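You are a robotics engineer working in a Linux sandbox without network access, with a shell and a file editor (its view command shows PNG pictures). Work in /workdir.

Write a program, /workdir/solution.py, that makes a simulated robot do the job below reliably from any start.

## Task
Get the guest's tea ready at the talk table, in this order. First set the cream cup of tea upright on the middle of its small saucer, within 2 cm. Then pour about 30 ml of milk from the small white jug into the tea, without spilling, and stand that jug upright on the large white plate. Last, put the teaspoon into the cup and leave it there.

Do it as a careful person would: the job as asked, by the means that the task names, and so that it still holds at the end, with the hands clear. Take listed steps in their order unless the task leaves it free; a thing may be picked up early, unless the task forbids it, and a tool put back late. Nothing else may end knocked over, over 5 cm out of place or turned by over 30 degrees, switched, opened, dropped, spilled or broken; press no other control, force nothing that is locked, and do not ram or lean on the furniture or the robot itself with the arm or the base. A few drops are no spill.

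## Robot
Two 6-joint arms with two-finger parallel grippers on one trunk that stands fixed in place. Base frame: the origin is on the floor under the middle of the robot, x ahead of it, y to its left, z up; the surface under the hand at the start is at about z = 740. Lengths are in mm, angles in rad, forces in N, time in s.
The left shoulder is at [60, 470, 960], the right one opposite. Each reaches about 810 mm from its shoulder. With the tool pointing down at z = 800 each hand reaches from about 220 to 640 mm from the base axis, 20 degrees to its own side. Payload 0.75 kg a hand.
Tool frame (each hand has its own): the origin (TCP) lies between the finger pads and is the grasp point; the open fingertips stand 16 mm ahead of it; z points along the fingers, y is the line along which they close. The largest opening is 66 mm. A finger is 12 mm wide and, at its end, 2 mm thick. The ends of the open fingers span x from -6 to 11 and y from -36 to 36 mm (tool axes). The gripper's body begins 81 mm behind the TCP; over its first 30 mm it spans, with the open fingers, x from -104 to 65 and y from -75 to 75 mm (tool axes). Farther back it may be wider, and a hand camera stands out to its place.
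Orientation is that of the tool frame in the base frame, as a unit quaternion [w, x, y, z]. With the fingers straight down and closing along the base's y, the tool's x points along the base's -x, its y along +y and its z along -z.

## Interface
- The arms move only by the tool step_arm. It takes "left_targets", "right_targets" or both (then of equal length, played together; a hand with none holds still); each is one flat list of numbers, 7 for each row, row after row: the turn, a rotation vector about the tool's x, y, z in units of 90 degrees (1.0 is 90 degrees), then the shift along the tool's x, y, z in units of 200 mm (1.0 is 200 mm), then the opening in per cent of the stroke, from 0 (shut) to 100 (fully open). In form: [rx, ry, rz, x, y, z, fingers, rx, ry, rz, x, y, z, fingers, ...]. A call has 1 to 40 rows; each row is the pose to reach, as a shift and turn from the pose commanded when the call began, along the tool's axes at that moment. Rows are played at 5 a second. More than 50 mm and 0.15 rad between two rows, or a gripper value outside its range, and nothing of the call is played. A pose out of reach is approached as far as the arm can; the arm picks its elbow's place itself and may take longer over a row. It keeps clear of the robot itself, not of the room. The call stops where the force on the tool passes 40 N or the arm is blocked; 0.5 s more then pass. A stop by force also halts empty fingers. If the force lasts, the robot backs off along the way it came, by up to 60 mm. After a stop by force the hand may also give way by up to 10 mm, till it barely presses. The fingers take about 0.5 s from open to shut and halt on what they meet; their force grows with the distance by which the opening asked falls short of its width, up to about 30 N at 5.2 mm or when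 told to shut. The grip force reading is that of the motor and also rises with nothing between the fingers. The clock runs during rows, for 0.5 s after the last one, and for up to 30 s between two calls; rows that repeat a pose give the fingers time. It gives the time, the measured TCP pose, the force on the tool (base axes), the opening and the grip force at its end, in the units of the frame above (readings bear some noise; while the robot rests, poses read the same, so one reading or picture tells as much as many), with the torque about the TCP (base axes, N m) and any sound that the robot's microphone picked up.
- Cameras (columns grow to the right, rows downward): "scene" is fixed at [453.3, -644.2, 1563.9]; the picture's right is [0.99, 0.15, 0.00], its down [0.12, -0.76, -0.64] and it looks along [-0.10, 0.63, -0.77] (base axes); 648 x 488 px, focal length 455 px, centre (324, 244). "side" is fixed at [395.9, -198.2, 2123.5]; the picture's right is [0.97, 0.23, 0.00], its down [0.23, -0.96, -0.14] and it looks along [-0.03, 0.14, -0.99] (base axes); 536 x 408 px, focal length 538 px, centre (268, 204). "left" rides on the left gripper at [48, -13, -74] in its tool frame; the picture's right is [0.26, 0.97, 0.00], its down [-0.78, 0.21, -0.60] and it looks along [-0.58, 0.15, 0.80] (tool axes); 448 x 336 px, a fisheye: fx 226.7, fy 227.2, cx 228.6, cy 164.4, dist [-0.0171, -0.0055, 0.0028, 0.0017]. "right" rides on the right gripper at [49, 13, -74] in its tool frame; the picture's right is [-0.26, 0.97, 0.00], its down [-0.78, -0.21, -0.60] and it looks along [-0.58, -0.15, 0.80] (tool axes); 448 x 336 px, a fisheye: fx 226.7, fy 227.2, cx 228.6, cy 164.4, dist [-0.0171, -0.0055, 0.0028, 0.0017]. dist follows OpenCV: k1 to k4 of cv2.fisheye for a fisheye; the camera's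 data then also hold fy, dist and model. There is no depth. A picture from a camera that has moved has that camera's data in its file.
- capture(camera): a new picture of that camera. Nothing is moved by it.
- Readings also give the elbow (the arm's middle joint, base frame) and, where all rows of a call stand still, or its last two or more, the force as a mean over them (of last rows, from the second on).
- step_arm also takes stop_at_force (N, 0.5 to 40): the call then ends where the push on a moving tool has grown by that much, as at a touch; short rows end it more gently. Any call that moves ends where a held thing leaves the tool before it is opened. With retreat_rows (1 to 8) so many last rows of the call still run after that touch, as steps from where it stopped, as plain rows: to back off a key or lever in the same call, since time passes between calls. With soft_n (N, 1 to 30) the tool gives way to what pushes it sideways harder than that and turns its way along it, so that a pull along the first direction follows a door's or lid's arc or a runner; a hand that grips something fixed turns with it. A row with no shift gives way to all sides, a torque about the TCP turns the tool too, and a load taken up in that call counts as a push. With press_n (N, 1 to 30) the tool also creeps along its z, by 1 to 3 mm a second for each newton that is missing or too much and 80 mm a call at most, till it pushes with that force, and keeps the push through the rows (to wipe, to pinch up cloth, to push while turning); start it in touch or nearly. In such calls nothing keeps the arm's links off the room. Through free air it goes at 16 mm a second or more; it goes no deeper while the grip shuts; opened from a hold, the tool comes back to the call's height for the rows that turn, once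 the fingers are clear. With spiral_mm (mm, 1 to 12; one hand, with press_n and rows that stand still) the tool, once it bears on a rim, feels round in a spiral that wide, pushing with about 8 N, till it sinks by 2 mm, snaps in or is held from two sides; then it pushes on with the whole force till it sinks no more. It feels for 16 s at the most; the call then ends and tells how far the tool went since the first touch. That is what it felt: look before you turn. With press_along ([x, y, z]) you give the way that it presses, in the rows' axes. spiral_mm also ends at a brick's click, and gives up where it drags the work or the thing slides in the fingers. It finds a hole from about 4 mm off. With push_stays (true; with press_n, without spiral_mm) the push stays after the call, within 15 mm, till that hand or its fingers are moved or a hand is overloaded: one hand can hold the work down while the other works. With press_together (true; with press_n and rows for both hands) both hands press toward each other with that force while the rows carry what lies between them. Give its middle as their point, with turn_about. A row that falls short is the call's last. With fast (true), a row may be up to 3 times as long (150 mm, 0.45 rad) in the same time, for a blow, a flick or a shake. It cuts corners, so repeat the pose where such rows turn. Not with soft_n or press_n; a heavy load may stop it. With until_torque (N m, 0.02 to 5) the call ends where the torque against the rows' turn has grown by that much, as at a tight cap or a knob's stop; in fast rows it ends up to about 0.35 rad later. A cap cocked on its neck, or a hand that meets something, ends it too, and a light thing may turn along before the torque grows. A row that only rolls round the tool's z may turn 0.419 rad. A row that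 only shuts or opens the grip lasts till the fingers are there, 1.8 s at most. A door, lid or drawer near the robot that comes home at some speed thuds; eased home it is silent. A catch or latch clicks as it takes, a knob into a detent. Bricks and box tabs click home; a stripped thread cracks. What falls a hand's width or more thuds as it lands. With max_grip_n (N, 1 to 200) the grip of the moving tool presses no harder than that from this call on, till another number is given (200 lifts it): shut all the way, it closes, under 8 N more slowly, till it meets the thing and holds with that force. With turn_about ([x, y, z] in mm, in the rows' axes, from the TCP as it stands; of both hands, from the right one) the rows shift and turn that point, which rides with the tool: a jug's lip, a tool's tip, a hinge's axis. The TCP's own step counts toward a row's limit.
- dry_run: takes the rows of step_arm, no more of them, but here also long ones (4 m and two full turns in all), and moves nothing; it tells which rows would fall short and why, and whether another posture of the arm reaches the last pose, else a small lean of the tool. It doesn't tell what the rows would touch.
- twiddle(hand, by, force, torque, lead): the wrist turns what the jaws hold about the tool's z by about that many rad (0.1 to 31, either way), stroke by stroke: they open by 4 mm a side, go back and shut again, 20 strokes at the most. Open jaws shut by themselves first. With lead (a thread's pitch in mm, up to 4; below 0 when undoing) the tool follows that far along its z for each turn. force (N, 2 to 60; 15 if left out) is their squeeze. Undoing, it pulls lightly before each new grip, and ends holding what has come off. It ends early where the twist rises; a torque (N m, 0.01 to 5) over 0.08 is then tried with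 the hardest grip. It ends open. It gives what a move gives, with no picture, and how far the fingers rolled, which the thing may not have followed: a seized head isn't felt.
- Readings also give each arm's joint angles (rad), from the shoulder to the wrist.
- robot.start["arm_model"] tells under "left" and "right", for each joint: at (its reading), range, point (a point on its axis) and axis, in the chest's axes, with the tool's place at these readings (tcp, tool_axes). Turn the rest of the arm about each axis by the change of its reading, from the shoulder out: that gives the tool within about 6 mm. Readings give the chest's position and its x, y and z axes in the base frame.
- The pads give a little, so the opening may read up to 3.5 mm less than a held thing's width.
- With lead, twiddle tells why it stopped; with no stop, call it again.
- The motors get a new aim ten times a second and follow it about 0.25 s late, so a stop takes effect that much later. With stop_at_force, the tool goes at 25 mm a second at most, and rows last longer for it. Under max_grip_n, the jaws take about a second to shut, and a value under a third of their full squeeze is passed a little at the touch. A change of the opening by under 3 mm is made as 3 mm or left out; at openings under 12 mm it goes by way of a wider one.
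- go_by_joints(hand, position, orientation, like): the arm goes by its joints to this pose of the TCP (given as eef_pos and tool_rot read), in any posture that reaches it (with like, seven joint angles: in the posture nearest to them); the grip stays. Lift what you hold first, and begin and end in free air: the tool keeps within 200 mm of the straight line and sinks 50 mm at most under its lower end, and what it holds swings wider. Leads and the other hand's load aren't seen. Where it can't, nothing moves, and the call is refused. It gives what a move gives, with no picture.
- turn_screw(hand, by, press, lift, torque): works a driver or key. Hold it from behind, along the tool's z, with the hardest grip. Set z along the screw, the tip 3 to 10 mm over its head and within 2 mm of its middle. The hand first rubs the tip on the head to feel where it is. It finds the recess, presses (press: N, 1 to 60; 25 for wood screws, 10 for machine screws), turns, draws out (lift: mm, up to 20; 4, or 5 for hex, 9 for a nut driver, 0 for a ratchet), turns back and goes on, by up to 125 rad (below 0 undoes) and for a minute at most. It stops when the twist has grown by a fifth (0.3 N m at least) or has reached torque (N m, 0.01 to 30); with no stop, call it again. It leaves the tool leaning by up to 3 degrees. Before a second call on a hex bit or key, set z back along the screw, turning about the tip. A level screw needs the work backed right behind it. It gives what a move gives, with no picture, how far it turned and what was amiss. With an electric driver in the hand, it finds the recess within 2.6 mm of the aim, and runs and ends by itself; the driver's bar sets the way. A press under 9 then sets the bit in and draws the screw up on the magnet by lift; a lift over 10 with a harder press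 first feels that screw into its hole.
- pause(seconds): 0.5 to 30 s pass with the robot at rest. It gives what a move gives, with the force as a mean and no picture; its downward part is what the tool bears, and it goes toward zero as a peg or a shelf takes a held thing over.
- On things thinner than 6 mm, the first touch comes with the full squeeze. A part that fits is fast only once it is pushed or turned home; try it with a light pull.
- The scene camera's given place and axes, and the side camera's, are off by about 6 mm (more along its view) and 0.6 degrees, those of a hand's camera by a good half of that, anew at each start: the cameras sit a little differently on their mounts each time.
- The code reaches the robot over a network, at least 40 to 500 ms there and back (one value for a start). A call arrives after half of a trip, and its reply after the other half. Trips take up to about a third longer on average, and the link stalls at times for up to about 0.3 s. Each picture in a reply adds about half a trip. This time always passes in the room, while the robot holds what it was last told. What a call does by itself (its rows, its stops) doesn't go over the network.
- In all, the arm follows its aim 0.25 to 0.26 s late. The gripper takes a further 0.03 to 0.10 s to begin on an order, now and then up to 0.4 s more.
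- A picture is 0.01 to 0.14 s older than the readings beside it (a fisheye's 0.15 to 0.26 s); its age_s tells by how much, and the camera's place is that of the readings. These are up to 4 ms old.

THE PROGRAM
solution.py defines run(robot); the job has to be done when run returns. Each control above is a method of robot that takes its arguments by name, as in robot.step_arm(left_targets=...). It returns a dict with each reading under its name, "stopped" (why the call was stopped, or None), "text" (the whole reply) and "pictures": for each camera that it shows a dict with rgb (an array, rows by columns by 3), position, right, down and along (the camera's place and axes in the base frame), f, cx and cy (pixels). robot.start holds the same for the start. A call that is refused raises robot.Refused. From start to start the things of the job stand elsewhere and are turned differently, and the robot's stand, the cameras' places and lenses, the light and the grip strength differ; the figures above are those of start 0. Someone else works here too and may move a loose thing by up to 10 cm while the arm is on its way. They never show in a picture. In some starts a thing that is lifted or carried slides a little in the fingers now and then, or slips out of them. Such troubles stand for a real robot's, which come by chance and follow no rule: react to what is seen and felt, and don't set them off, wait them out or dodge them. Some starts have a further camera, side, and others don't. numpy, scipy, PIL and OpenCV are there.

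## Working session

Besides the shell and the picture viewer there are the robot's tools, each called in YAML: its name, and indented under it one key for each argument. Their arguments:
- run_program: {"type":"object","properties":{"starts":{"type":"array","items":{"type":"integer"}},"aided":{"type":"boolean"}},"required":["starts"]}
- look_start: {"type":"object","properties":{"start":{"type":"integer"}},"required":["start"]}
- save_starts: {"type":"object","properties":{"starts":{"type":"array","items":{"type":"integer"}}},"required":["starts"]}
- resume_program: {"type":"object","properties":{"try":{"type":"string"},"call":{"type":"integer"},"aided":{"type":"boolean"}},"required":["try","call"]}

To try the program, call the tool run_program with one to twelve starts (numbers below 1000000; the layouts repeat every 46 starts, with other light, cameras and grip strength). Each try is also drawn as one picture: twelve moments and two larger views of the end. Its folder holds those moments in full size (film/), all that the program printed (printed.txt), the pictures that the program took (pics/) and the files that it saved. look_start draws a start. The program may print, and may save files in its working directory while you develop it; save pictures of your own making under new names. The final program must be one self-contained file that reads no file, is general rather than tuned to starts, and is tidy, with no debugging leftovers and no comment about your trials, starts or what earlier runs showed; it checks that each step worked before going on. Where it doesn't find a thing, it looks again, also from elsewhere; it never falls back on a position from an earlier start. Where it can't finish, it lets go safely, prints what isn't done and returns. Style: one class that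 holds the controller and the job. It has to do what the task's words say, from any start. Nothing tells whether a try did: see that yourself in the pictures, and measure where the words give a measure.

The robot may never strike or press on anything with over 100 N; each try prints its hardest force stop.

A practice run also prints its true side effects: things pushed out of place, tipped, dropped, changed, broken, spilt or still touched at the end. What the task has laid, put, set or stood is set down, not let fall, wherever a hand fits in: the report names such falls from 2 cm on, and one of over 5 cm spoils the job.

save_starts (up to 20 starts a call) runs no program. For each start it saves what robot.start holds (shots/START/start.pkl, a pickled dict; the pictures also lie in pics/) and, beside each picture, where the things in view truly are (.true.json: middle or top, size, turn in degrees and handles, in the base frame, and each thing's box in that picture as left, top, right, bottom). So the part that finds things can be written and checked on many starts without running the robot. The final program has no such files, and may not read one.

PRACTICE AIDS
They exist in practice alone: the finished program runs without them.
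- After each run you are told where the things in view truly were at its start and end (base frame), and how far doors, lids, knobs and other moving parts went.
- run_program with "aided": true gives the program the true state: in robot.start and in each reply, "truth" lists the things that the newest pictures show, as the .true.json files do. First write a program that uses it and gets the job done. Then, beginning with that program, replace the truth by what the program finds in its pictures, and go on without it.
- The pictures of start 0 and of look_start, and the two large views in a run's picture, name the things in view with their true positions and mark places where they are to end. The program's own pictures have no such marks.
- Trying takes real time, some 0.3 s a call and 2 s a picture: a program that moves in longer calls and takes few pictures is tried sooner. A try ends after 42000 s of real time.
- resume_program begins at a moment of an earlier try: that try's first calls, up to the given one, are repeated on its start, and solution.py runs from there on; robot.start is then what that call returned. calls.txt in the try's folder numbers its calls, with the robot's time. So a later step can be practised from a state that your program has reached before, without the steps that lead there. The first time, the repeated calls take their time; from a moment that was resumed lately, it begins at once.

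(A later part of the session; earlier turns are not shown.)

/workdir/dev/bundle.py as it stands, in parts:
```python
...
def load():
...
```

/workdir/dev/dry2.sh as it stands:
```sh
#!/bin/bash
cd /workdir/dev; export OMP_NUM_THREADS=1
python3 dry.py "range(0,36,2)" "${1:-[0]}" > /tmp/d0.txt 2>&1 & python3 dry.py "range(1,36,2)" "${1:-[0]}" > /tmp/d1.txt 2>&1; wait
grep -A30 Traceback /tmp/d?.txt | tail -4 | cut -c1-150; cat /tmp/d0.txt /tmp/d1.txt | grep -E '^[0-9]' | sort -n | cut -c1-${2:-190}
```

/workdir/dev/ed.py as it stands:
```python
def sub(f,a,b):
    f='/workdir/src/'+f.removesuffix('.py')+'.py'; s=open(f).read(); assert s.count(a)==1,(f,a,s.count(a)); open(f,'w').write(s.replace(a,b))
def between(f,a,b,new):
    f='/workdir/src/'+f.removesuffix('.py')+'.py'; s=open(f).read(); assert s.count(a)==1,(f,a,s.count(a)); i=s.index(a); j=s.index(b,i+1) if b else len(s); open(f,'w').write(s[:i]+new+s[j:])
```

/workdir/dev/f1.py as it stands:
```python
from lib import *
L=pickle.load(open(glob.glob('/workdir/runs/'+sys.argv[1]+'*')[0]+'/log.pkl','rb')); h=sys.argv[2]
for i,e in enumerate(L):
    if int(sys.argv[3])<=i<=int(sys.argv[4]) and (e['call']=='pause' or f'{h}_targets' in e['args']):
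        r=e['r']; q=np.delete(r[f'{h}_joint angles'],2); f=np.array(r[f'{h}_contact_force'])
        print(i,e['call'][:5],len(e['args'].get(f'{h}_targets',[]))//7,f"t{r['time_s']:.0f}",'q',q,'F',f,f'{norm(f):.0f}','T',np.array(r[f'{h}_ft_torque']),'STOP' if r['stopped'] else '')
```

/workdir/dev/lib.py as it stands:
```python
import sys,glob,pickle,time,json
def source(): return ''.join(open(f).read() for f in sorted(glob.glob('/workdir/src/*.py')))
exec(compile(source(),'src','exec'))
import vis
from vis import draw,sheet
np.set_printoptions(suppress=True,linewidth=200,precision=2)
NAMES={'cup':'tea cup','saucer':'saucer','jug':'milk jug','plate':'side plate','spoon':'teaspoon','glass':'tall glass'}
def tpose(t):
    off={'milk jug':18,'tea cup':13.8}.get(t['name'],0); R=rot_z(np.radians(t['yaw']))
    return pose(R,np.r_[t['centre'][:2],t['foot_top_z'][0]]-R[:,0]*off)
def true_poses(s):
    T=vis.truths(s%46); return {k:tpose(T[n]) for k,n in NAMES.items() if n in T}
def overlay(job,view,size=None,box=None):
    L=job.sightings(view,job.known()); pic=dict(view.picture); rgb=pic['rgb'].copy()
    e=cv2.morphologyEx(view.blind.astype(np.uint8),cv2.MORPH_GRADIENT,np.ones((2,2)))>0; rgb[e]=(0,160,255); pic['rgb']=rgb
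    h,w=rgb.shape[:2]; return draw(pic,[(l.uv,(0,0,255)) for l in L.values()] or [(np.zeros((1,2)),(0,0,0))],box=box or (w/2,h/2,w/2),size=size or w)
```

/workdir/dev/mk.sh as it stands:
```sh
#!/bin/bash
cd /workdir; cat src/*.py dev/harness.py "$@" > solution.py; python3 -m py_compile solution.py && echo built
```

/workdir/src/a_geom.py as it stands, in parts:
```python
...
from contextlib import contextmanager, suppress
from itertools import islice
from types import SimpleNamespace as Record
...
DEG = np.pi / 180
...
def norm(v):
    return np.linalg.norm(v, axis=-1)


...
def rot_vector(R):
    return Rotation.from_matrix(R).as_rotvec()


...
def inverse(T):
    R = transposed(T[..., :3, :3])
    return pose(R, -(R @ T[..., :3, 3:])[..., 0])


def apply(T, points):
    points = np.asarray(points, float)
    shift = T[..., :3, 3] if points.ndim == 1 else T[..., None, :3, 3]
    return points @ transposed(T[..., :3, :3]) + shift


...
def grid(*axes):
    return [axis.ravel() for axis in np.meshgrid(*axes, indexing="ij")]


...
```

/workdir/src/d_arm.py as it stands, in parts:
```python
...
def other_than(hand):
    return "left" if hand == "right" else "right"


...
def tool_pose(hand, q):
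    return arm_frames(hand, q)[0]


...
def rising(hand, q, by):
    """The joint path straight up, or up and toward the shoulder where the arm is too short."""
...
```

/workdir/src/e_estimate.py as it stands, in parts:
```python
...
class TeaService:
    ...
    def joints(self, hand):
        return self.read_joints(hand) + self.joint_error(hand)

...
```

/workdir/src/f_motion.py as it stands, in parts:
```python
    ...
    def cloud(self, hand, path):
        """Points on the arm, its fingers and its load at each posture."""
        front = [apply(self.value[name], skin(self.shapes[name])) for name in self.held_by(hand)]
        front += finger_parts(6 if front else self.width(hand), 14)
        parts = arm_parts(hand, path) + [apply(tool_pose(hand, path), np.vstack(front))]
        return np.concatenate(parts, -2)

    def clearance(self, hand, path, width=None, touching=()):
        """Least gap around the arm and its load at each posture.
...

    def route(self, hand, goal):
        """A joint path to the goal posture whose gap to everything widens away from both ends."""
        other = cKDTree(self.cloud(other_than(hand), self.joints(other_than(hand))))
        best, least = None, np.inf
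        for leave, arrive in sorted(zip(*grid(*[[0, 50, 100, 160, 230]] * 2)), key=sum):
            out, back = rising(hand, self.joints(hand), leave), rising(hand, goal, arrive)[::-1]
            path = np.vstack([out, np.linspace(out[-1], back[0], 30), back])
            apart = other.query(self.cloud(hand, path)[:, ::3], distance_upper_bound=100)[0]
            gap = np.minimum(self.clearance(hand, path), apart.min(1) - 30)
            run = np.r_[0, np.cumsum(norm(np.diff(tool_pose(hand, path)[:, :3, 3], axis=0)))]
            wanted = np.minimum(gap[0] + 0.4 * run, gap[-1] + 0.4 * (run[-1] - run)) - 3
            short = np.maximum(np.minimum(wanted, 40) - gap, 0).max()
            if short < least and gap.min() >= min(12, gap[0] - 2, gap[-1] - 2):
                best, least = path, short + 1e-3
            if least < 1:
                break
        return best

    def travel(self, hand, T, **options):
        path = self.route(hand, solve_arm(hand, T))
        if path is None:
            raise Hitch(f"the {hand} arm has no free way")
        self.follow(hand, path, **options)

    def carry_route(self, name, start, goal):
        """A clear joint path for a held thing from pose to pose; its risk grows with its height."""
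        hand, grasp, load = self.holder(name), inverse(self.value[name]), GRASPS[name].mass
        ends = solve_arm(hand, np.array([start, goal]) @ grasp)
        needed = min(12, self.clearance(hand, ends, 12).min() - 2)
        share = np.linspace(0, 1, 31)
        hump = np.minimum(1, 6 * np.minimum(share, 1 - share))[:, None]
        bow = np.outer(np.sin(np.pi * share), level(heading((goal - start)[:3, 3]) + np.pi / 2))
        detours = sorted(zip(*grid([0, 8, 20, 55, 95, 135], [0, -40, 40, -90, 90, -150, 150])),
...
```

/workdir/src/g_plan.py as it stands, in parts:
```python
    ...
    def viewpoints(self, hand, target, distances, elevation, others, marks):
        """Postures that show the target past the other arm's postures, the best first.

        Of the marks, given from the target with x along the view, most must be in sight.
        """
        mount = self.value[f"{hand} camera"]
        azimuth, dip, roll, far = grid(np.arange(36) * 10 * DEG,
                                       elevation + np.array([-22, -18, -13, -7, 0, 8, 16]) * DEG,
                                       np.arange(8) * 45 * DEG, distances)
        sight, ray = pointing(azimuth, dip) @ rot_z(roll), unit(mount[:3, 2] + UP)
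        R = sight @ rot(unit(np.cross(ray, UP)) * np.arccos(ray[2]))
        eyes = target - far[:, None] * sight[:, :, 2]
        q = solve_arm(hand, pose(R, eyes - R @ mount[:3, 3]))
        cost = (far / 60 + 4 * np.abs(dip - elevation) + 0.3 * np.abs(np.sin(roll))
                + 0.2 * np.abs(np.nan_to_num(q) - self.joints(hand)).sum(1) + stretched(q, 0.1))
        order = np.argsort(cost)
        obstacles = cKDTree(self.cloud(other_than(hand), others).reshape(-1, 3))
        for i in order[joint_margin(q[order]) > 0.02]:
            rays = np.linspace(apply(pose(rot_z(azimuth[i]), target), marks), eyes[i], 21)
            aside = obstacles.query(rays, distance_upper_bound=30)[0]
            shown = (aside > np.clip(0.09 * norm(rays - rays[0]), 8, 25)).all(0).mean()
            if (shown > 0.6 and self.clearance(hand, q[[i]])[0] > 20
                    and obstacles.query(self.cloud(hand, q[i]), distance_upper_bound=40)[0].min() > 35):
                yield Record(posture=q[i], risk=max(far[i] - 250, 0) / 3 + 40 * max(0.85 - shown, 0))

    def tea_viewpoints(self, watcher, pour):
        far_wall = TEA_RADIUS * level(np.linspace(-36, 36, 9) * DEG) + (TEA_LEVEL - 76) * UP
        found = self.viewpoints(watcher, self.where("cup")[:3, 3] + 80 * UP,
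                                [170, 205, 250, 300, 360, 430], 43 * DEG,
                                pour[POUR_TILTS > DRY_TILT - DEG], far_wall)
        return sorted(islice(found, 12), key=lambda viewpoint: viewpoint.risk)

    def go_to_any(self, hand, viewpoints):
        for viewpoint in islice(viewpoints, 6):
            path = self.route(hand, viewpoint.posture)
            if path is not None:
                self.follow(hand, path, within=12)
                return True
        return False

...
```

```bash
cd /workdir; export OMP_NUM_THREADS=1; cat > /tmp/e.py <<'E'
import sys; sys.path.insert(0,'dev')
from ed import *
between('f_motion','    def route(','    def travel(','''    def route(self, hand, goal):
        """A joint path to the goal posture whose gap to everything widens away from both ends."""
        def gaps(path):
            apart = other.query(self.cloud(hand, path)[:, ::2], distance_upper_bound=80)[0]
            return np.minimum(self.clearance(hand, path), apart.min(1) - 25)

        def exits(q):
            """Clear ways out of a posture: up, or first round and away from the other arm."""
            for swing, rise in zip(*grid([0, 0.3], [0, 50, 100, 160, 230])):
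                turned = q - swing * np.eye(6)[0]
                path = np.vstack([np.linspace(q, turned, 6 if swing else 0), rising(hand, turned, rise)])
                gap = gaps(path)
                if gap.min() >= min(12, gap[0] - 2):
                    yield Record(path=path, gap=gap, length=rise + 500 * swing)

        other = cKDTree(self.cloud(other_than(hand), self.joints(other_than(hand))))
        best, least = None, np.inf
        for out, back in sorted(product(exits(self.joints(hand)), exits(goal)),
                                key=lambda ends: ends[0].length + ends[1].length):
            middle = np.linspace(out.path[-1], back.path[-1], 30)
            path = np.vstack([out.path, middle, back.path[::-1]])
            gap = np.r_[out.gap, gaps(middle), back.gap[::-1]]
            run = np.r_[0, np.cumsum(norm(np.diff(tool_pose(hand, path)[:, :3, 3], axis=0)))]
            wanted = np.minimum(gap[0] + 0.4 * run, gap[-1] + 0.4 * (run[-1] - run)) - 3
            short = np.maximum(np.minimum(wanted, 40) - gap, 0).max()
            if short < least and gap.min() >= min(12, gap[0] - 2, gap[-1] - 2):
                best, least = path, short - 2
            if least < 0:
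                break
        return best

''')
sub('a_geom','from itertools import islice','from itertools import islice, product')
between('g_plan','            if (shown > 0.6 and','    def tea_viewpoints(','''            if shown > 0.6 and self.clearance(hand, q[[i]])[0] > 20:
                apart = obstacles.query(self.cloud(hand, q[i]), distance_upper_bound=70)[0].min()
                if apart > 38:
                    yield Record(posture=q[i], risk=max(far[i] - 250, 0) / 3
                                 + 40 * max(0.85 - shown, 0) + max(60 - apart, 0) / 2)

''')
sub('g_plan','islice(viewpoints, 6)','islice(viewpoints, 12)')
E
python3 /tmp/e.py; cd dev; python3 dry.py "[6,28]" | cut -c1-150 & python3 dry.py "[9,8]" | cut -c1-150 > /tmp/o; wait; cat /tmp/o
```

```text
6 0 cup:r50 jug:r80 watch250/25 m0.22 side-50 spoon:r90 top41 q1.06 M11.5 n51 251s cpu5 
28 0 cup:l50 jug:r70 watch250/30 m0.26 side-55 spoon:r76 top42 q1.07 M11.9 n51 255s cpu8 
9 0 cup:l60 jug:r70 jug:l70 watch205/36 m0.23 side115 jug:r50 spoon:r70 top42 q0.85 M12.0 n94 387s cpu19 
8 0 cup:l50 cup:r50 jug:r55 jug:r70 watch250/30 m0.25 side-55 spoon:r90 top42 q0.87 M12.0 n80 359s cpu22 
```

```bash
cd /workdir; dev/mk.sh; mkdir -p /tmp/snap; (nohup dev/dry2.sh "[0,1]" 230 > /tmp/dryall.txt 2>&1 &) ; echo started
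```

```text
built
started
```

run_program:
  starts: [4,7]
  aided: true

```text
start 4: the program ran to its end; ended at 778 s after 280 calls; force stops 0; side effects: none; picture: runs/019_start4/film.png
truly, at the start (base frame, mm): tea cup middle [579.0, 150.0, 777.0], turned -90.0 degrees; saucer middle [550.0, -30.0, 751.0], turned 37.0 degrees; milk jug middle [616.0, -289.0, 790.0], turned 153.0 degrees; side plate middle [393.0, -308.0, 750.0], turned -157.0 degrees; teaspoon middle [340.0, 65.0, 747.0], turned -74.0 degrees; mixed whites fan deck cover middle [407.0, 415.0, 747.0], turned to 0.0 degrees (shut 0.0, open 360.0); salt colour leaf middle [407.0, 415.0, 747.0], turned to 0.0 degrees (shut 0.0, open 360.0); snow colour leaf middle [407.0, 415.0, 746.0], turned to 0.0 degrees (shut 0.0, open 360.0); chalk colour leaf middle [407.0, 415.0, 744.0], turned to 0.0 degrees (shut 0.0, open 360.0); almond colour leaf middle [407.0, 415.0, 743.0], turned to 0.0 degrees (shut 0.0, open 360.0); oat milk colour leaf middle [407.0, 415.0, 742.0], turned to 0.0 degrees (shut 0.0, open 360.0); mixed whites fan deck middle [407.0, 415.0, 745.0], turned -180.0 degrees; paper colour leaf middle [524.0, 351.0, 743.0], turned to 0.0 degrees (shut 0.0, open 360.0); dove colour leaf middle [536.0, 338.0, 742.0], turned to 0.0 degrees (shut 0.0, open 360.0); cool whites fan deck cover middle [517.0, 368.0, 743.0], turned to 0.0 degrees (shut 0.0, open 360.0); mist colour leaf middle [550.0, 328.0, 742.0], turned to 0.0 degrees (shut 0.0, open 360.0)
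truly, at the end (base frame, mm): tea cup middle [565.0, -33.0, 782.0], turned -31.0 degrees; saucer middle [550.0, -30.0, 751.0], turned 37.0 degrees; milk jug middle [376.0, -298.0, 796.0], turned 149.0 degrees; side plate middle [393.0, -308.0, 750.0], turned -157.0 degrees; teaspoon middle [576.0, -41.0, 805.0], turned 149.0 degrees; flyer middle [373.0, -563.0, 760.0], its own corners [[322.0, -457.0, 760.0], [319.0, -667.0, 760.0], [424.0, -669.0, 760.0], [427.0, -459.0, 760.0]], 100% lying open; flyer middle [385.0, -566.0, 760.0], its own corners [[330.0, -462.0, 760.0], [335.0, -672.0, 760.0], [440.0, -670.0, 760.0], [435.0, -460.0, 760.0]], 100% lying open; banded flyer bundle middle [367.0, -562.0, 750.0], turned -89.0 degrees; oat milk colour leaf middle [372.0, 526.0, 741.0], turned to -0.0 degrees (shut 0.0, open 360.0); linen colour leaf middle [379.0, 543.0, 742.0], turned to -0.0 degrees (shut 0.0, open 360.0); ivory colour leaf middle [370.0, 507.0, 741.0], turned to -0.0 degrees (shut 0.0, open 360.0); butter colour leaf middle [392.0, 558.0, 742.0], turned to -0.0 degrees (shut 0.0, open 360.0); almond colour leaf middle [411.0, 569.0, 742.0], turned to -0.0 degrees (shut 0.0, open 360.0); paint pot lid middle [513.0, -757.0, 969.0], turned -110.0 degrees; paint pot lid middle [561.0, -681.0, 969.0], turned -96.0 degrees; shell colour leaf middle [433.0, 573.0, 742.0], turned to -0.0 degrees (shut 0.0, open 360.0)
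truly, parts that move: mixed whites fan deck cover turns from 0 (shut) to 360 (open) degrees: 0 at the start, 0 to 0 on the way, 0 at the end; salt colour leaf turns from 0 (shut) to 360 (open) degrees: 0 at the start, 0 to 0 on the way, 0 at the end; snow colour leaf turns from 0 (shut) to 360 (open) degrees: 0 at the start, 0 to 0 on the way, -0 at the end; chalk colour leaf turns from 0 (shut) to 360 (open) degrees: 0 at the start, 0 to 0 on the way, 0 at the end; almond colour leaf turns from 0 (shut) to 360 (open) degrees: 0 at the start, 0 to 0 on the way, -0 at the end; oat milk colour leaf turns from 0 (shut) to 360 (open) degrees: 0 at the start, 0 to 0 on the way, -0 at the end; paper colour leaf turns from 0 (shut) to 360 (open) degrees: 0 at the start, 0 to 0 on the way, 0 at the end; dove colour leaf turns from 0 (shut) to 360 (open) degrees: 0 at the start, 0 to 0 on the way, 0 at the end
poured 44.9 real 1698s cpu 139s

start 7: the program ran to its end; ended at 219 s after 87 calls; force stops 0; side effects: spilled 7 ml or g; something was spilt; picture: runs/019_start7/film.png
truly, at the start (base frame, mm): tea cup middle [491.0, 135.0, 777.0], turned -90.0 degrees; saucer middle [611.0, -60.0, 751.0], turned 114.0 degrees; milk jug middle [602.0, -242.0, 790.0], turned 172.0 degrees; side plate middle [387.0, -261.0, 750.0], turned 103.0 degrees; teaspoon middle [336.0, -24.0, 747.0], turned -86.0 degrees; dove colour leaf middle [536.0, 338.0, 742.0], turned to 0.0 degrees (shut 0.0, open 360.0); mist colour leaf middle [550.0, 328.0, 742.0], turned to 0.0 degrees (shut 0.0, open 360.0); paper colour leaf middle [524.0, 351.0, 743.0], turned to 0.0 degrees (shut 0.0, open 360.0); salt colour leaf middle [407.0, 414.0, 747.0], turned to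 0.0 degrees (shut 0.0, open 360.0); mixed whites fan deck cover middle [407.0, 415.0, 747.0], turned to 0.0 degrees (shut 0.0, open 360.0); snow colour leaf middle [407.0, 414.0, 746.0], turned to 0.0 degrees (shut 0.0, open 360.0); chalk colour leaf middle [407.0, 414.0, 744.0], turned to 0.0 degrees (shut 0.0, open 360.0); salt colour leaf middle [566.0, 323.0, 742.0], turned to 0.0 degrees (shut 0.0, open 360.0); almond colour leaf middle [407.0, 414.0, 743.0], turned to 0.0 degrees (shut 0.0, open 360.0); cool whites fan deck cover middle [517.0, 368.0, 743.0], turned to 0.0 degrees (shut 0.0, open 360.0); oat milk colour leaf middle [407.0, 414.0, 742.0], turned to 0.0 degrees (shut 0.0, open 360.0)
truly, at the end (base frame, mm): tea cup middle [612.0, -40.0, 782.0], turned 110.0 degrees; saucer middle [611.0, -60.0, 751.0], turned 114.0 degrees; milk jug middle [602.0, -242.0, 790.0], turned 172.0 degrees; side plate middle [387.0, -261.0, 750.0], turned 103.0 degrees; teaspoon middle [336.0, -24.0, 747.0], turned -86.0 degrees; flyer middle [373.0, -563.0, 760.0], its own corners [[322.0, -457.0, 760.0], [319.0, -667.0, 760.0], [424.0, -669.0, 760.0], [427.0, -459.0, 760.0]], 100% lying open; flyer middle [385.0, -566.0, 760.0], its own corners [[330.0, -462.0, 760.0], [335.0, -672.0, 760.0], [440.0, -670.0, 760.0], [435.0, -460.0, 760.0]], 100% lying open; banded flyer bundle middle [367.0, -562.0, 750.0], turned -90.0 degrees; oat milk colour leaf middle [372.0, 526.0, 741.0], turned to -0.0 degrees (shut 0.0, open 360.0); linen colour leaf middle [379.0, 543.0, 742.0], turned to -0.0 degrees (shut 0.0, open 360.0); ivory colour leaf middle [370.0, 507.0, 741.0], turned to -0.0 degrees (shut 0.0, open 360.0); butter colour leaf middle [392.0, 558.0, 742.0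], turned to -0.0 degrees (shut 0.0, open 360.0); paint pot lid middle [513.0, -757.0, 969.0], turned -110.0 degrees; almond colour leaf middle [411.0, 569.0, 742.0], turned to -0.0 degrees (shut 0.0, open 360.0); paint pot lid middle [561.0, -681.0, 969.0], turned -96.0 degrees; paint pot middle [513.0, -757.0, 937.0], turned -110.0 degrees
truly, parts that move: dove colour leaf turns from 0 (shut) to 360 (open) degrees: 0 at the start, 0 to 0 on the way, 0 at the end; mist colour leaf turns from 0 (shut) to 360 (open) degrees: 0 at the start, 0 to 0 on the way, 0 at the end; paper colour leaf turns from 0 (shut) to 360 (open) degrees: 0 at the start, 0 to 0 on the way, 0 at the end; salt colour leaf turns from 0 (shut) to 360 (open) degrees: 0 at the start, 0 to 0 on the way, 0 at the end; mixed whites fan deck cover turns from 0 (shut) to 360 (open) degrees: 0 at the start, 0 to 0 on the way, 0 at the end; snow colour leaf turns from 0 (shut) to 360 (open) degrees: 0 at the start, 0 to 0 on the way, 0 at the end; chalk colour leaf turns from 0 (shut) to 360 (open) degrees: 0 at the start, 0 to 0 on the way, 0 at the end; salt colour leaf turns from 0 (shut) to 360 (open) degrees: 0 at the start, 0 to 0 on the way, 0 at the end
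HITCH 29 the left arm stopped: stopped in row 23 (left hand): the held thing left the tool; the commanded pose is now the measured one
HITCH 88 no hand can take the jug to the cup
HITCH 88 no hand can take the jug to the cup
HITCH 88 no hand can take the jug to the cup
HITCH 88 no hand can take the jug to the cup
HITCH 88 no hand can take the jug to the cup
Not done, as no hand can take the jug to the cup: pour 30 ml of milk into the tea; stand the jug on the plate; put the spoon into the cup.
poured 0.0 real 729s cpu 75s
```

```bash
cd /workdir; export OMP_NUM_THREADS=1; grep -E "TEA|PICK|CARRY|RELAY|VANTAGE" runs/019_start4/trace.txt | cut -c1-110; echo; sed -n '1,200p' runs/019_start7/trace.txt | awk '$1>=17 && $1<=45' | cut -c1-175; python3 dev/f1.py 019_start7 left 22 31 | cut -c1-120; python3 - <<'E'
import pickle
L=pickle.load(open('/workdir/runs/019_start7/log.pkl','rb')); print(L[29]['r']['text'][:700])
E
```

```text
4 PICK cup left sector-81 az0 pitch50 xz0.6 risk26
29 RELAY cup
29 CARRY cup [420. 100. 770.] risk1
54 PICK cup right sector-51 az30 pitch50 xz0.6 risk0
78 CARRY cup [545.7 -28.5 771. ] risk1
106 RELAY jug
106 PICK jug right sector117 az-160 pitch70 xz0.3 risk10
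132 RELAY jug
132 CARRY jug [ 380. -100.  770.] risk14
151 PICK jug right sector39 az-40 pitch60 xz-0.5 risk14
175 CARRY jug [425.  -58.5 767.5] risk21
187 TEA 44.59 ml0.0 tilt34.7 far248 el21 t528.9
190 TEA 44.55 ml-0.2 tilt38.2 far248 el21 t535.2
193 TEA 44.32 ml-1.2 tilt41.4 far247 el21 t541.5
196 TEA 44.24 ml-1.6 tilt44.9 far247 el21 t547.6
199 TEA 44.29 ml-1.4 tilt48.7 far247 el21 t553.5
202 TEA 44.27 ml-1.5 tilt53.1 far246 el21 t559.1
205 TEA 46.80 ml10.2 tilt56.9 far246 el21 t564.2
208 TEA 49.36 ml21.9 tilt61.0 far246 el21 t570.9
211 TEA 54.19 ml44.1 tilt63.4 far246 el21 t577.2
214 TEA 54.36 ml44.9 tilt33.9 far246 el20 t588.0
222 CARRY jug [ 393.5 -306.3  775.1] risk0
242 PICK spoon left sector180 az0 pitch90 xz-0.0 risk0
263 CARRY spoon [562.8 -29.5 899. ] risk0

18 left pick cup60 spo59 | cup [492.5 134.9 776.5] y-90 t0.0 | d[ 1.5 -0.1 -0.5] y-90 t0 w30.0
23 left check_hold cup55 spo73 | cup [501.6 138.7 780.6] y-94 t13.8 | d[ 1.6 -0.3  0.6] y-93 t14 w3.1
25 scene confirm cup58 sau65 jug80 pla86 spo59 gla77 | cup [501.5 138.8 781.4] y-94 t13.9 | d[ 1.5 -0.2  0.4] y-93 t14 
25 RELAY cup
25 CARRY cup [460.  60. 770.] risk17
28 STOP stopped in row 23 (left hand): the held thing left the tool; the commanded pose is now the measured one
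28 HITCH the left arm stopped: stopped in row 23 (left hand): the held thing left the tool; the commanded pose is now the measured one
34 scene confirm cup83 sau65 jug80 pla86 spo58 gla77 | cup [338.1 133.5 778.7] y126 t0.4 | d[3.1 1.5 1.7] y126 t0 
34 PICK cup right sector41 az-40 pitch50 xz0.6 risk19
38 right confirm cup66 spo49 | cup [337.1 132.3 776.6] y126 t0.3 | d[ 2.1  0.3 -0.4] y126 t0 w66.0
43 right confirm cup63 | cup [337.2 132.4 776.8] y126 t0.2 | d[ 2.2  0.4 -0.2] y126 t0 w30.0
22 pause 0 t75 q [0.47 0.67 1.35 0.36 0.87 2.13] F [15.9 -8.1 -9.7] 20 T [-0.01  0.06  0.  ] 
24 pause 0 t78 q [0.47 0.67 1.36 0.36 0.87 2.13] F [14.2 -7.7 -8.3] 18 T [0.   0.06 0.06] 
26 step_ 36 t88 q [0.52 0.61 1.43 0.43 1.21 1.26] F [ -3.3   2.3 -12.4] 13 T [-0.26 -0.43  0.24] 
27 step_ 36 t95 q [0.74 0.69 1.31 0.2  1.51 0.66] F [-12.6  12.3  -2.3] 18 T [-0.38 -0.29  0.08] 
28 step_ 36 t101 q [ 0.92  0.77  1.15 -0.07  1.66  0.14] F [-2.8  3.1 -0.9] 4 T [-0.28 -0.36 -0.02] STOP
29 step_ 3 t102 q [ 0.92  0.77  1.15 -0.07  1.66  0.14] F [ 7.5 -9.4  0.3] 12 T [0.2  0.28 0.03] 
30 step_ 14 t106 q [ 0.92  0.7   1.07 -0.07  1.8   0.14] F [ 3.6 -5.6 -5.9] 9 T [-0.15 -0.21  0.  ] 
31 step_ 3 t107 q [ 0.92  0.7   1.07 -0.07  1.8   0.14] F [ 2.7 -4.8 -6.5] 9 T [-0.32 -0.16 -0.01] 
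time_s: 102.3
left_eef_pos: [343.1, 119.1, 853.3]
left_tool_rot: [-0.166, 0.374, 0.902, 0.137]
left_contact_force: [7.5, -9.4, 0.3]
left_mean force: [5.57, -7.7, 1.25]
left_ft_torque: [0.2, 0.28, 0.03]
left_grip_width: 30.0
left_finger_force: 0.1
left_joint angles: [0.922, 0.766, 0.0, 1.147, -0.068, 1.658, 0.143]
left_elbow: [212.1, 270.0, 1135.0]
right_eef_pos: [253.5, -564.2, 1027.1]
right_tool_rot: [0.011, 0.209, 0.978, 0.001]
right_contact_force: [2.4, -0.5, 1.3]
right_mean force: [2.47, -0.15, 2.02]
right_ft_torque: [0.07, 0.2, 0.0]
right_grip_width: 66.0
right_finger_force: 0.1
right_joint angles: [-0.461, -0.487, 0.0, 2.145, 0.009, 1.464, -0.042]
right_elbow: [-19.1, -431.0, 1253.0]
l
```

```bash
cat /tmp/dryall.txt | grep -E "HITCH|Trace|Error" | cut -c1-200; wc -l /tmp/dryall.txt /tmp/d0.txt /tmp/d1.txt
```

```text
12 1 [spoon->336,78] cup:l60 HITCH(no hand can take the jug to the cup) HITCH(no hand can take the jug to the cup) HITCH(no hand can take the jug to the cup) HITCH(no hand can take the jug to the cup)
   72 /tmp/dryall.txt
   36 /tmp/d0.txt
   36 /tmp/d1.txt
  144 total
```

```bash
cd /workdir; export OMP_NUM_THREADS=1; cat dev/c2.py | head -15; python3 dev/c2.py 019_start4 "[187,202,205,208,211,214]" cup 55 420 3 raw
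```

```text
from lib import *
# c2.py RUN "idx" thing half size cols [raw]: crops about a thing
L=pickle.load(open(glob.glob('/workdir/runs/'+sys.argv[1]+'*')[0]+'/log.pkl','rb')); P=[i for i,e in enumerate(L) if e['call']=='capture']
tags=lambda *t,cam=None:[i for i in P if L[i].get('tag') in t and cam in(None,L[i]['args']['camera'])]
o=[]; half=float(sys.argv[4]); size=int(sys.argv[5])
for i in eval(sys.argv[2]):
    e=L[i]; pic=list(e['r']['pictures'].values())[0]; c=apply(e['poses'][sys.argv[3]],[0,0,{'cup':55,'jug':55}.get(sys.argv[3],5)]); u=project(pic,e['eye'],c); h=half*pic['f']/norm(c-e['eye'][:3,3]); k=size/2/h
    R=np.eye(2)
    if 'dist' in pic and abs(e['eye'][2,2])<.97: d=unit(project(pic,e['eye'],c+UP)-u); R=np.array([[-d[1],d[0]],[-d[0],-d[1]]])
    M=np.c_[k*R,size/2-k*R@u]; im=cv2.warpAffine(pic['rgb'][:,:,::-1].copy(),M,(size,size),flags=cv2.INTER_CUBIC)
    if len(sys.argv)<8:
        for l in e['lines'].values():
            for x in l@M[:,:2].T+M[:,2]: cv2.circle(im,tuple(np.round(x*16).astype(int).tolist()),18,(0,200,0),-1,cv2.LINE_AA,4)
    cv2.putText(im,f"{i} {e['args']['camera']}",(5,15),0,0.5,(0,0,255),1); o.append(im)
sheet(o,int(sys.argv[6]))
```

View /workdir/dev/v.png

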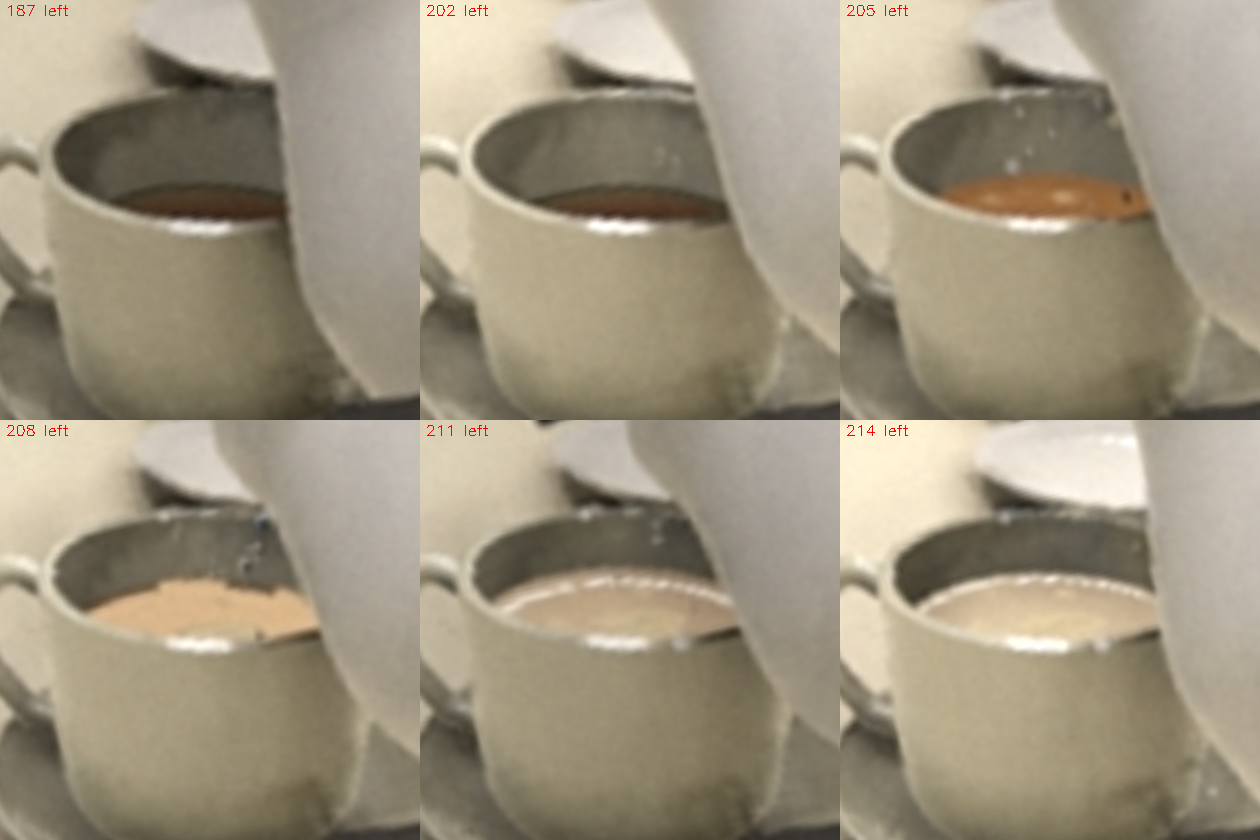

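```bash
cd /workdir; export OMP_NUM_THREADS=1; grep -E "PICK|check_hold" runs/017_start7/trace.txt | head -12 | cut -c1-150; grep -E "PICK cup" runs/019_start7/trace.txt; python3 - <<'E'
import pickle,numpy as np
L=pickle.load(open('/workdir/runs/019_start7/log.pkl','rb'))
for i in range(16,30):
    r=L[i]['r']
    if 'left_eef_pos' in r: print(i,L[i]['call'],r['time_s'],r['left_eef_pos'],r['left_grip_width'],r['left_finger_force'],len(L[i]['args'].get('left_targets',[]))//7)
E
python3 dev/c2.py 019_start7 "[18,23,25]" cup 75 420 3 raw; ls runs/019_start7/film | head -14
```

```text
4 PICK cup left sector95 az10 pitch70 xz-0.3 risk0
28 left check_hold cup61 pla70 spo51 | cup [494.  131.  812.5] y-90 t1.5 | d[ 1.  -0.  -0.5] y-85 t1 w4.2
35 left check_hold cup59 sau14 jug63 pla57 | cup [469.5  52.1 803. ] y-35 t2.4 | d[-0.5 -2.9 -0. ] y-23 t3 w3.3
38 left check_hold cup63 sau13 jug56 | cup [473.   53.4 785.5] y-30 t0.5 | d[-0.  -2.6  0.5] y-19 t1 w3.3
41 left check_hold cup64 sau18 jug49 | cup [472.1  52.5 777.2] y-30 t0.3 | d[ 0.1 -2.5  0.2] y-18 t0 w3.3
50 PICK cup right sector-51 az30 pitch50 xz0.6 risk0
76 right check_hold cup45 sau72 pla85 | cup [469.8  49.8 807.9] y-28 t2.8 | d[-1.2 -2.2 -1.1] y-15 t5 w5.0
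85 right check_hold cup58 sau11 jug70 pla76 gla33 | cup [623.7 -69.8 807.7] y-26 t2.4 | d[-2.3 -3.8  1.7] y-18 t2 w5.0
92 right check_hold cup63 sau16 jug65 pla73 | cup [623.9 -66.  787.9] y-22 t0.9 | d[-2.1 -2.   0.9] y-22 t1 w5.0
96 right check_hold cup66 sau14 jug66 pla65 | cup [622.9 -67.9 782.1] y-30 t0.2 | d[-1.1 -1.9  0.1] y-30 t0 w5.0
113 PICK jug right sector-107 az170 pitch70 xz-0.3 risk0
142 right check_hold cup60 sau15 jug48 gla30 | jug [ 600.2 -242.3  817.3] y173 t3.6 | d[-2.8 -2.3 -0.7] y174 t4 w4.0
4 PICK cup left sector105 az20 pitch70 xz0.3 risk17
34 PICK cup right sector41 az-40 pitch50 xz0.6 risk19
16 step_arm 67.0 [530.7, 171.0, 806.4] 30.0 0.1 4
17 pause 68.1 [530.6, 171.1, 806.2] 30.0 0.0 0
19 step_arm 69.9 [530.8, 170.1, 806.2] 5.1 33.2 3
20 step_arm 72.9 [532.5, 168.8, 842.6] 3.1 33.4 12
21 step_arm 74.2 [531.3, 170.1, 839.7] 3.1 32.8 4
22 pause 75.3 [531.3, 170.2, 839.9] 3.1 33.1 0
24 pause 77.5 [531.3, 170.1, 840.4] 3.1 33.0 0
26 step_arm 87.5 [433.6, 169.0, 850.1] 3.1 32.8 36
27 step_arm 95.3 [356.3, 146.1, 846.1] 3.6 33.6 36
28 step_arm 100.9 [342.9, 118.8, 853.5] 0.0 26.0 36
29 step_arm 102.3 [343.1, 119.1, 853.3] 30.0 0.1 3
00_0s.png
01_38s.png
02_50s.png
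03_70s.png
04_88s.png
05_107s.png
06_116s.png
07_137s.png
08_158s.png
09_180s.png
10_204s.png
11_219s.png
```

View /workdir/dev/v.png

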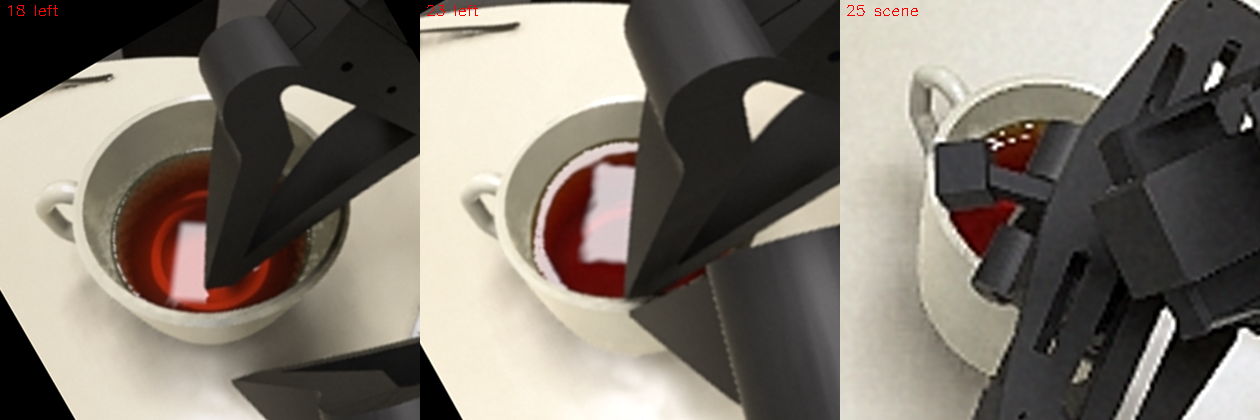

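```bash
cd /workdir; export OMP_NUM_THREADS=1; cat > dev/g1.py <<'E'
from lib import *
for run in sys.argv[1:]:
  for d in sorted(glob.glob('/workdir/runs/'+run+'*')):
    try: L=pickle.load(open(d+'/log.pkl','rb'))
    except FileNotFoundError: continue
    last=None; out=[]; print(d[14:])
    for i,e in enumerate(L):
        if 'time_s' in e['r'] and 'left_grip_width' in e['r']: r=e['r']
        if 'belief' not in e: continue
        for n,h in e['belief'][1].items():
            if n in GRASPS and h and e['args']['camera']==h:
                G=inverse(e['poses'][n])@e['poses'][h]; p=apply(G,PAD)
                if (n,h)!=last or i-li>45 or norm(p-p0)>25 and n!='spoon':
                    if out: print('  ',' '.join(out))
                    G0=inverse(e['belief'][0][n]); p0=apply(G0,PAD); out=[f"{n} {h[0]} pitch{np.arcsin(-G0[2,2])/DEG:.0f}:"]; last=(n,h)
                li=i; out.append(f"[{r['time_s']:.0f}s d{({'cup':72.4,'jug':100,'spoon':p0[2]}[n]-p[2]):.0f} s{norm(p-p0):.0f} a{norm(rot_vector(G0[:3,:3].T@G[:3,:3]))/DEG:.0f} w{r[h+'_grip_width']}]")
    if out: print('  ',' '.join(out))
E
python3 dev/g1.py 014 017 019 | cut -c1-330
```

```text
014_start12
   cup l pitch60: [63s d17 s2 a3 w5.4] [95s d17 s1 a4 w5.4] [128s d18 s1 a5 w5.4] [133s d18 s1 a4 w5.3]
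   jug r pitch60: [204s d19 s1 a2 w5.5] [221s d20 s1 a2 w5.5] [229s d20 s1 a2 w5.5] [234s d20 s1 a2 w5.5]
   jug l pitch49: [299s d17 s2 a7 w5.8] [325s d17 s2 a6 w5.8] [345s d17 s2 a6 w5.8] [429s d17 s2 a6 w5.8] [451s d17 s1 a7 w5.6] [460s d17 s1 a7 w5.6] [465s d17 s1 a7 w5.6]
   spoon l pitch90: [529s d-5 s7 a2 w6.5] [561s d2 s2 a1 w6.5]
014_start4
   cup l pitch50: [102s d17 s2 a10 w5.8] [117s d17 s2 a11 w5.8] [124s d17 s2 a12 w5.8] [129s d17 s2 a12 w5.8]
   jug r pitch71: [191s d21 s2 a2 w4.3] [217s d21 s1 a4 w4.3] [232s d21 s2 a6 w4.3]
   jug r pitch73: [396s d20 s2 a3 w4.0] [403s d20 s2 a3 w4.0] [408s d21 s1 a3 w4.0]
017_start4
   cup l pitch50: [93s d16 s2 a8 w5.4] [126s d14 s2 a12 w5.0] [134s d13 s2 a12 w5.0] [139s d14 s2 a12 w5.0]
   jug r pitch70: [232s d22 s2 a4 w4.3] [276s d21 s3 a8 w4.0] [309s d17 s6 a8 w3.6] [331s d15 s8 a9 w4.0]
017_start7
   cup l pitch70: [71s d19 s3 a2 w4.2] [90s d18 s5 a4 w3.3] [95s d18 s5 a4 w3.3] [99s d18 s5 a4 w3.3]
   cup r pitch50: [168s d14 s2 a3 w5.0] [183s d17 s2 a8 w5.0] [192s d17 s7 a14 w5.0] [203s d17 s7 a14 w5.0]
   jug r pitch69: [289s d18 s2 a4 w4.0] [352s d16 s2 a10 w3.4] [371s d16 s2 a10 w3.4] [376s d16 s2 a10 w3.4]
   jug r pitch70: [452s d20 s1 a4 w4.0] [468s d21 s1 a4 w4.0] [514s d13 s8 a7 w3.4]
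019_start4
   cup l pitch50: [80s d13 s4 a8 w5.4] [129s d13 s5 a11 w4.3] [138s d13 s4 a11 w4.3] [143s d13 s4 a11 w4.3]
   cup r pitch50: [217s d15 s4 a3 w6.1] [230s d18 s2 a8 w6.1] [238s d19 s2 a8 w6.1] [243s d19 s3 a8 w6.1] [248s d19 s3 a8 w6.1] [253s d19 s3 a8 w6.1]
   jug r pitch71: [347s d19 s1 a6 w5.0] [382s d19 s1 a6 w5.0] [388s d19 s1 a6 w5.0] [392s d19 s1 a7 w5.0]
   jug r pitch59: [473s d19 s2 a6 w5.4] [492s d19 s2 a6 w5.4] [510s d19 s2 a6 w5.4] [617s d16 s4 a7 w4.7] [637s d16 s4 a7 w4.7] [643s d15 s4 a7 w4.7] [648s d15 s4 a7 w4.7]
   spoon l pitch90: [712s d0 s1 a1 w6.8] [743s d0 s1 a1 w6.8]
019_start7
   cup l pitch69: [75s d2 s20 a14 w3.1]
   cup r pitch49: [156s d14 s2 a6 w6.5] [177s d14 s1 a7 w6.5] [184s d14 s1 a7 w6.5] [188s d15 s1 a7 w6.5] [193s d15 s1 a7 w6.3] [198s d15 s1 a7 w6.3]
```

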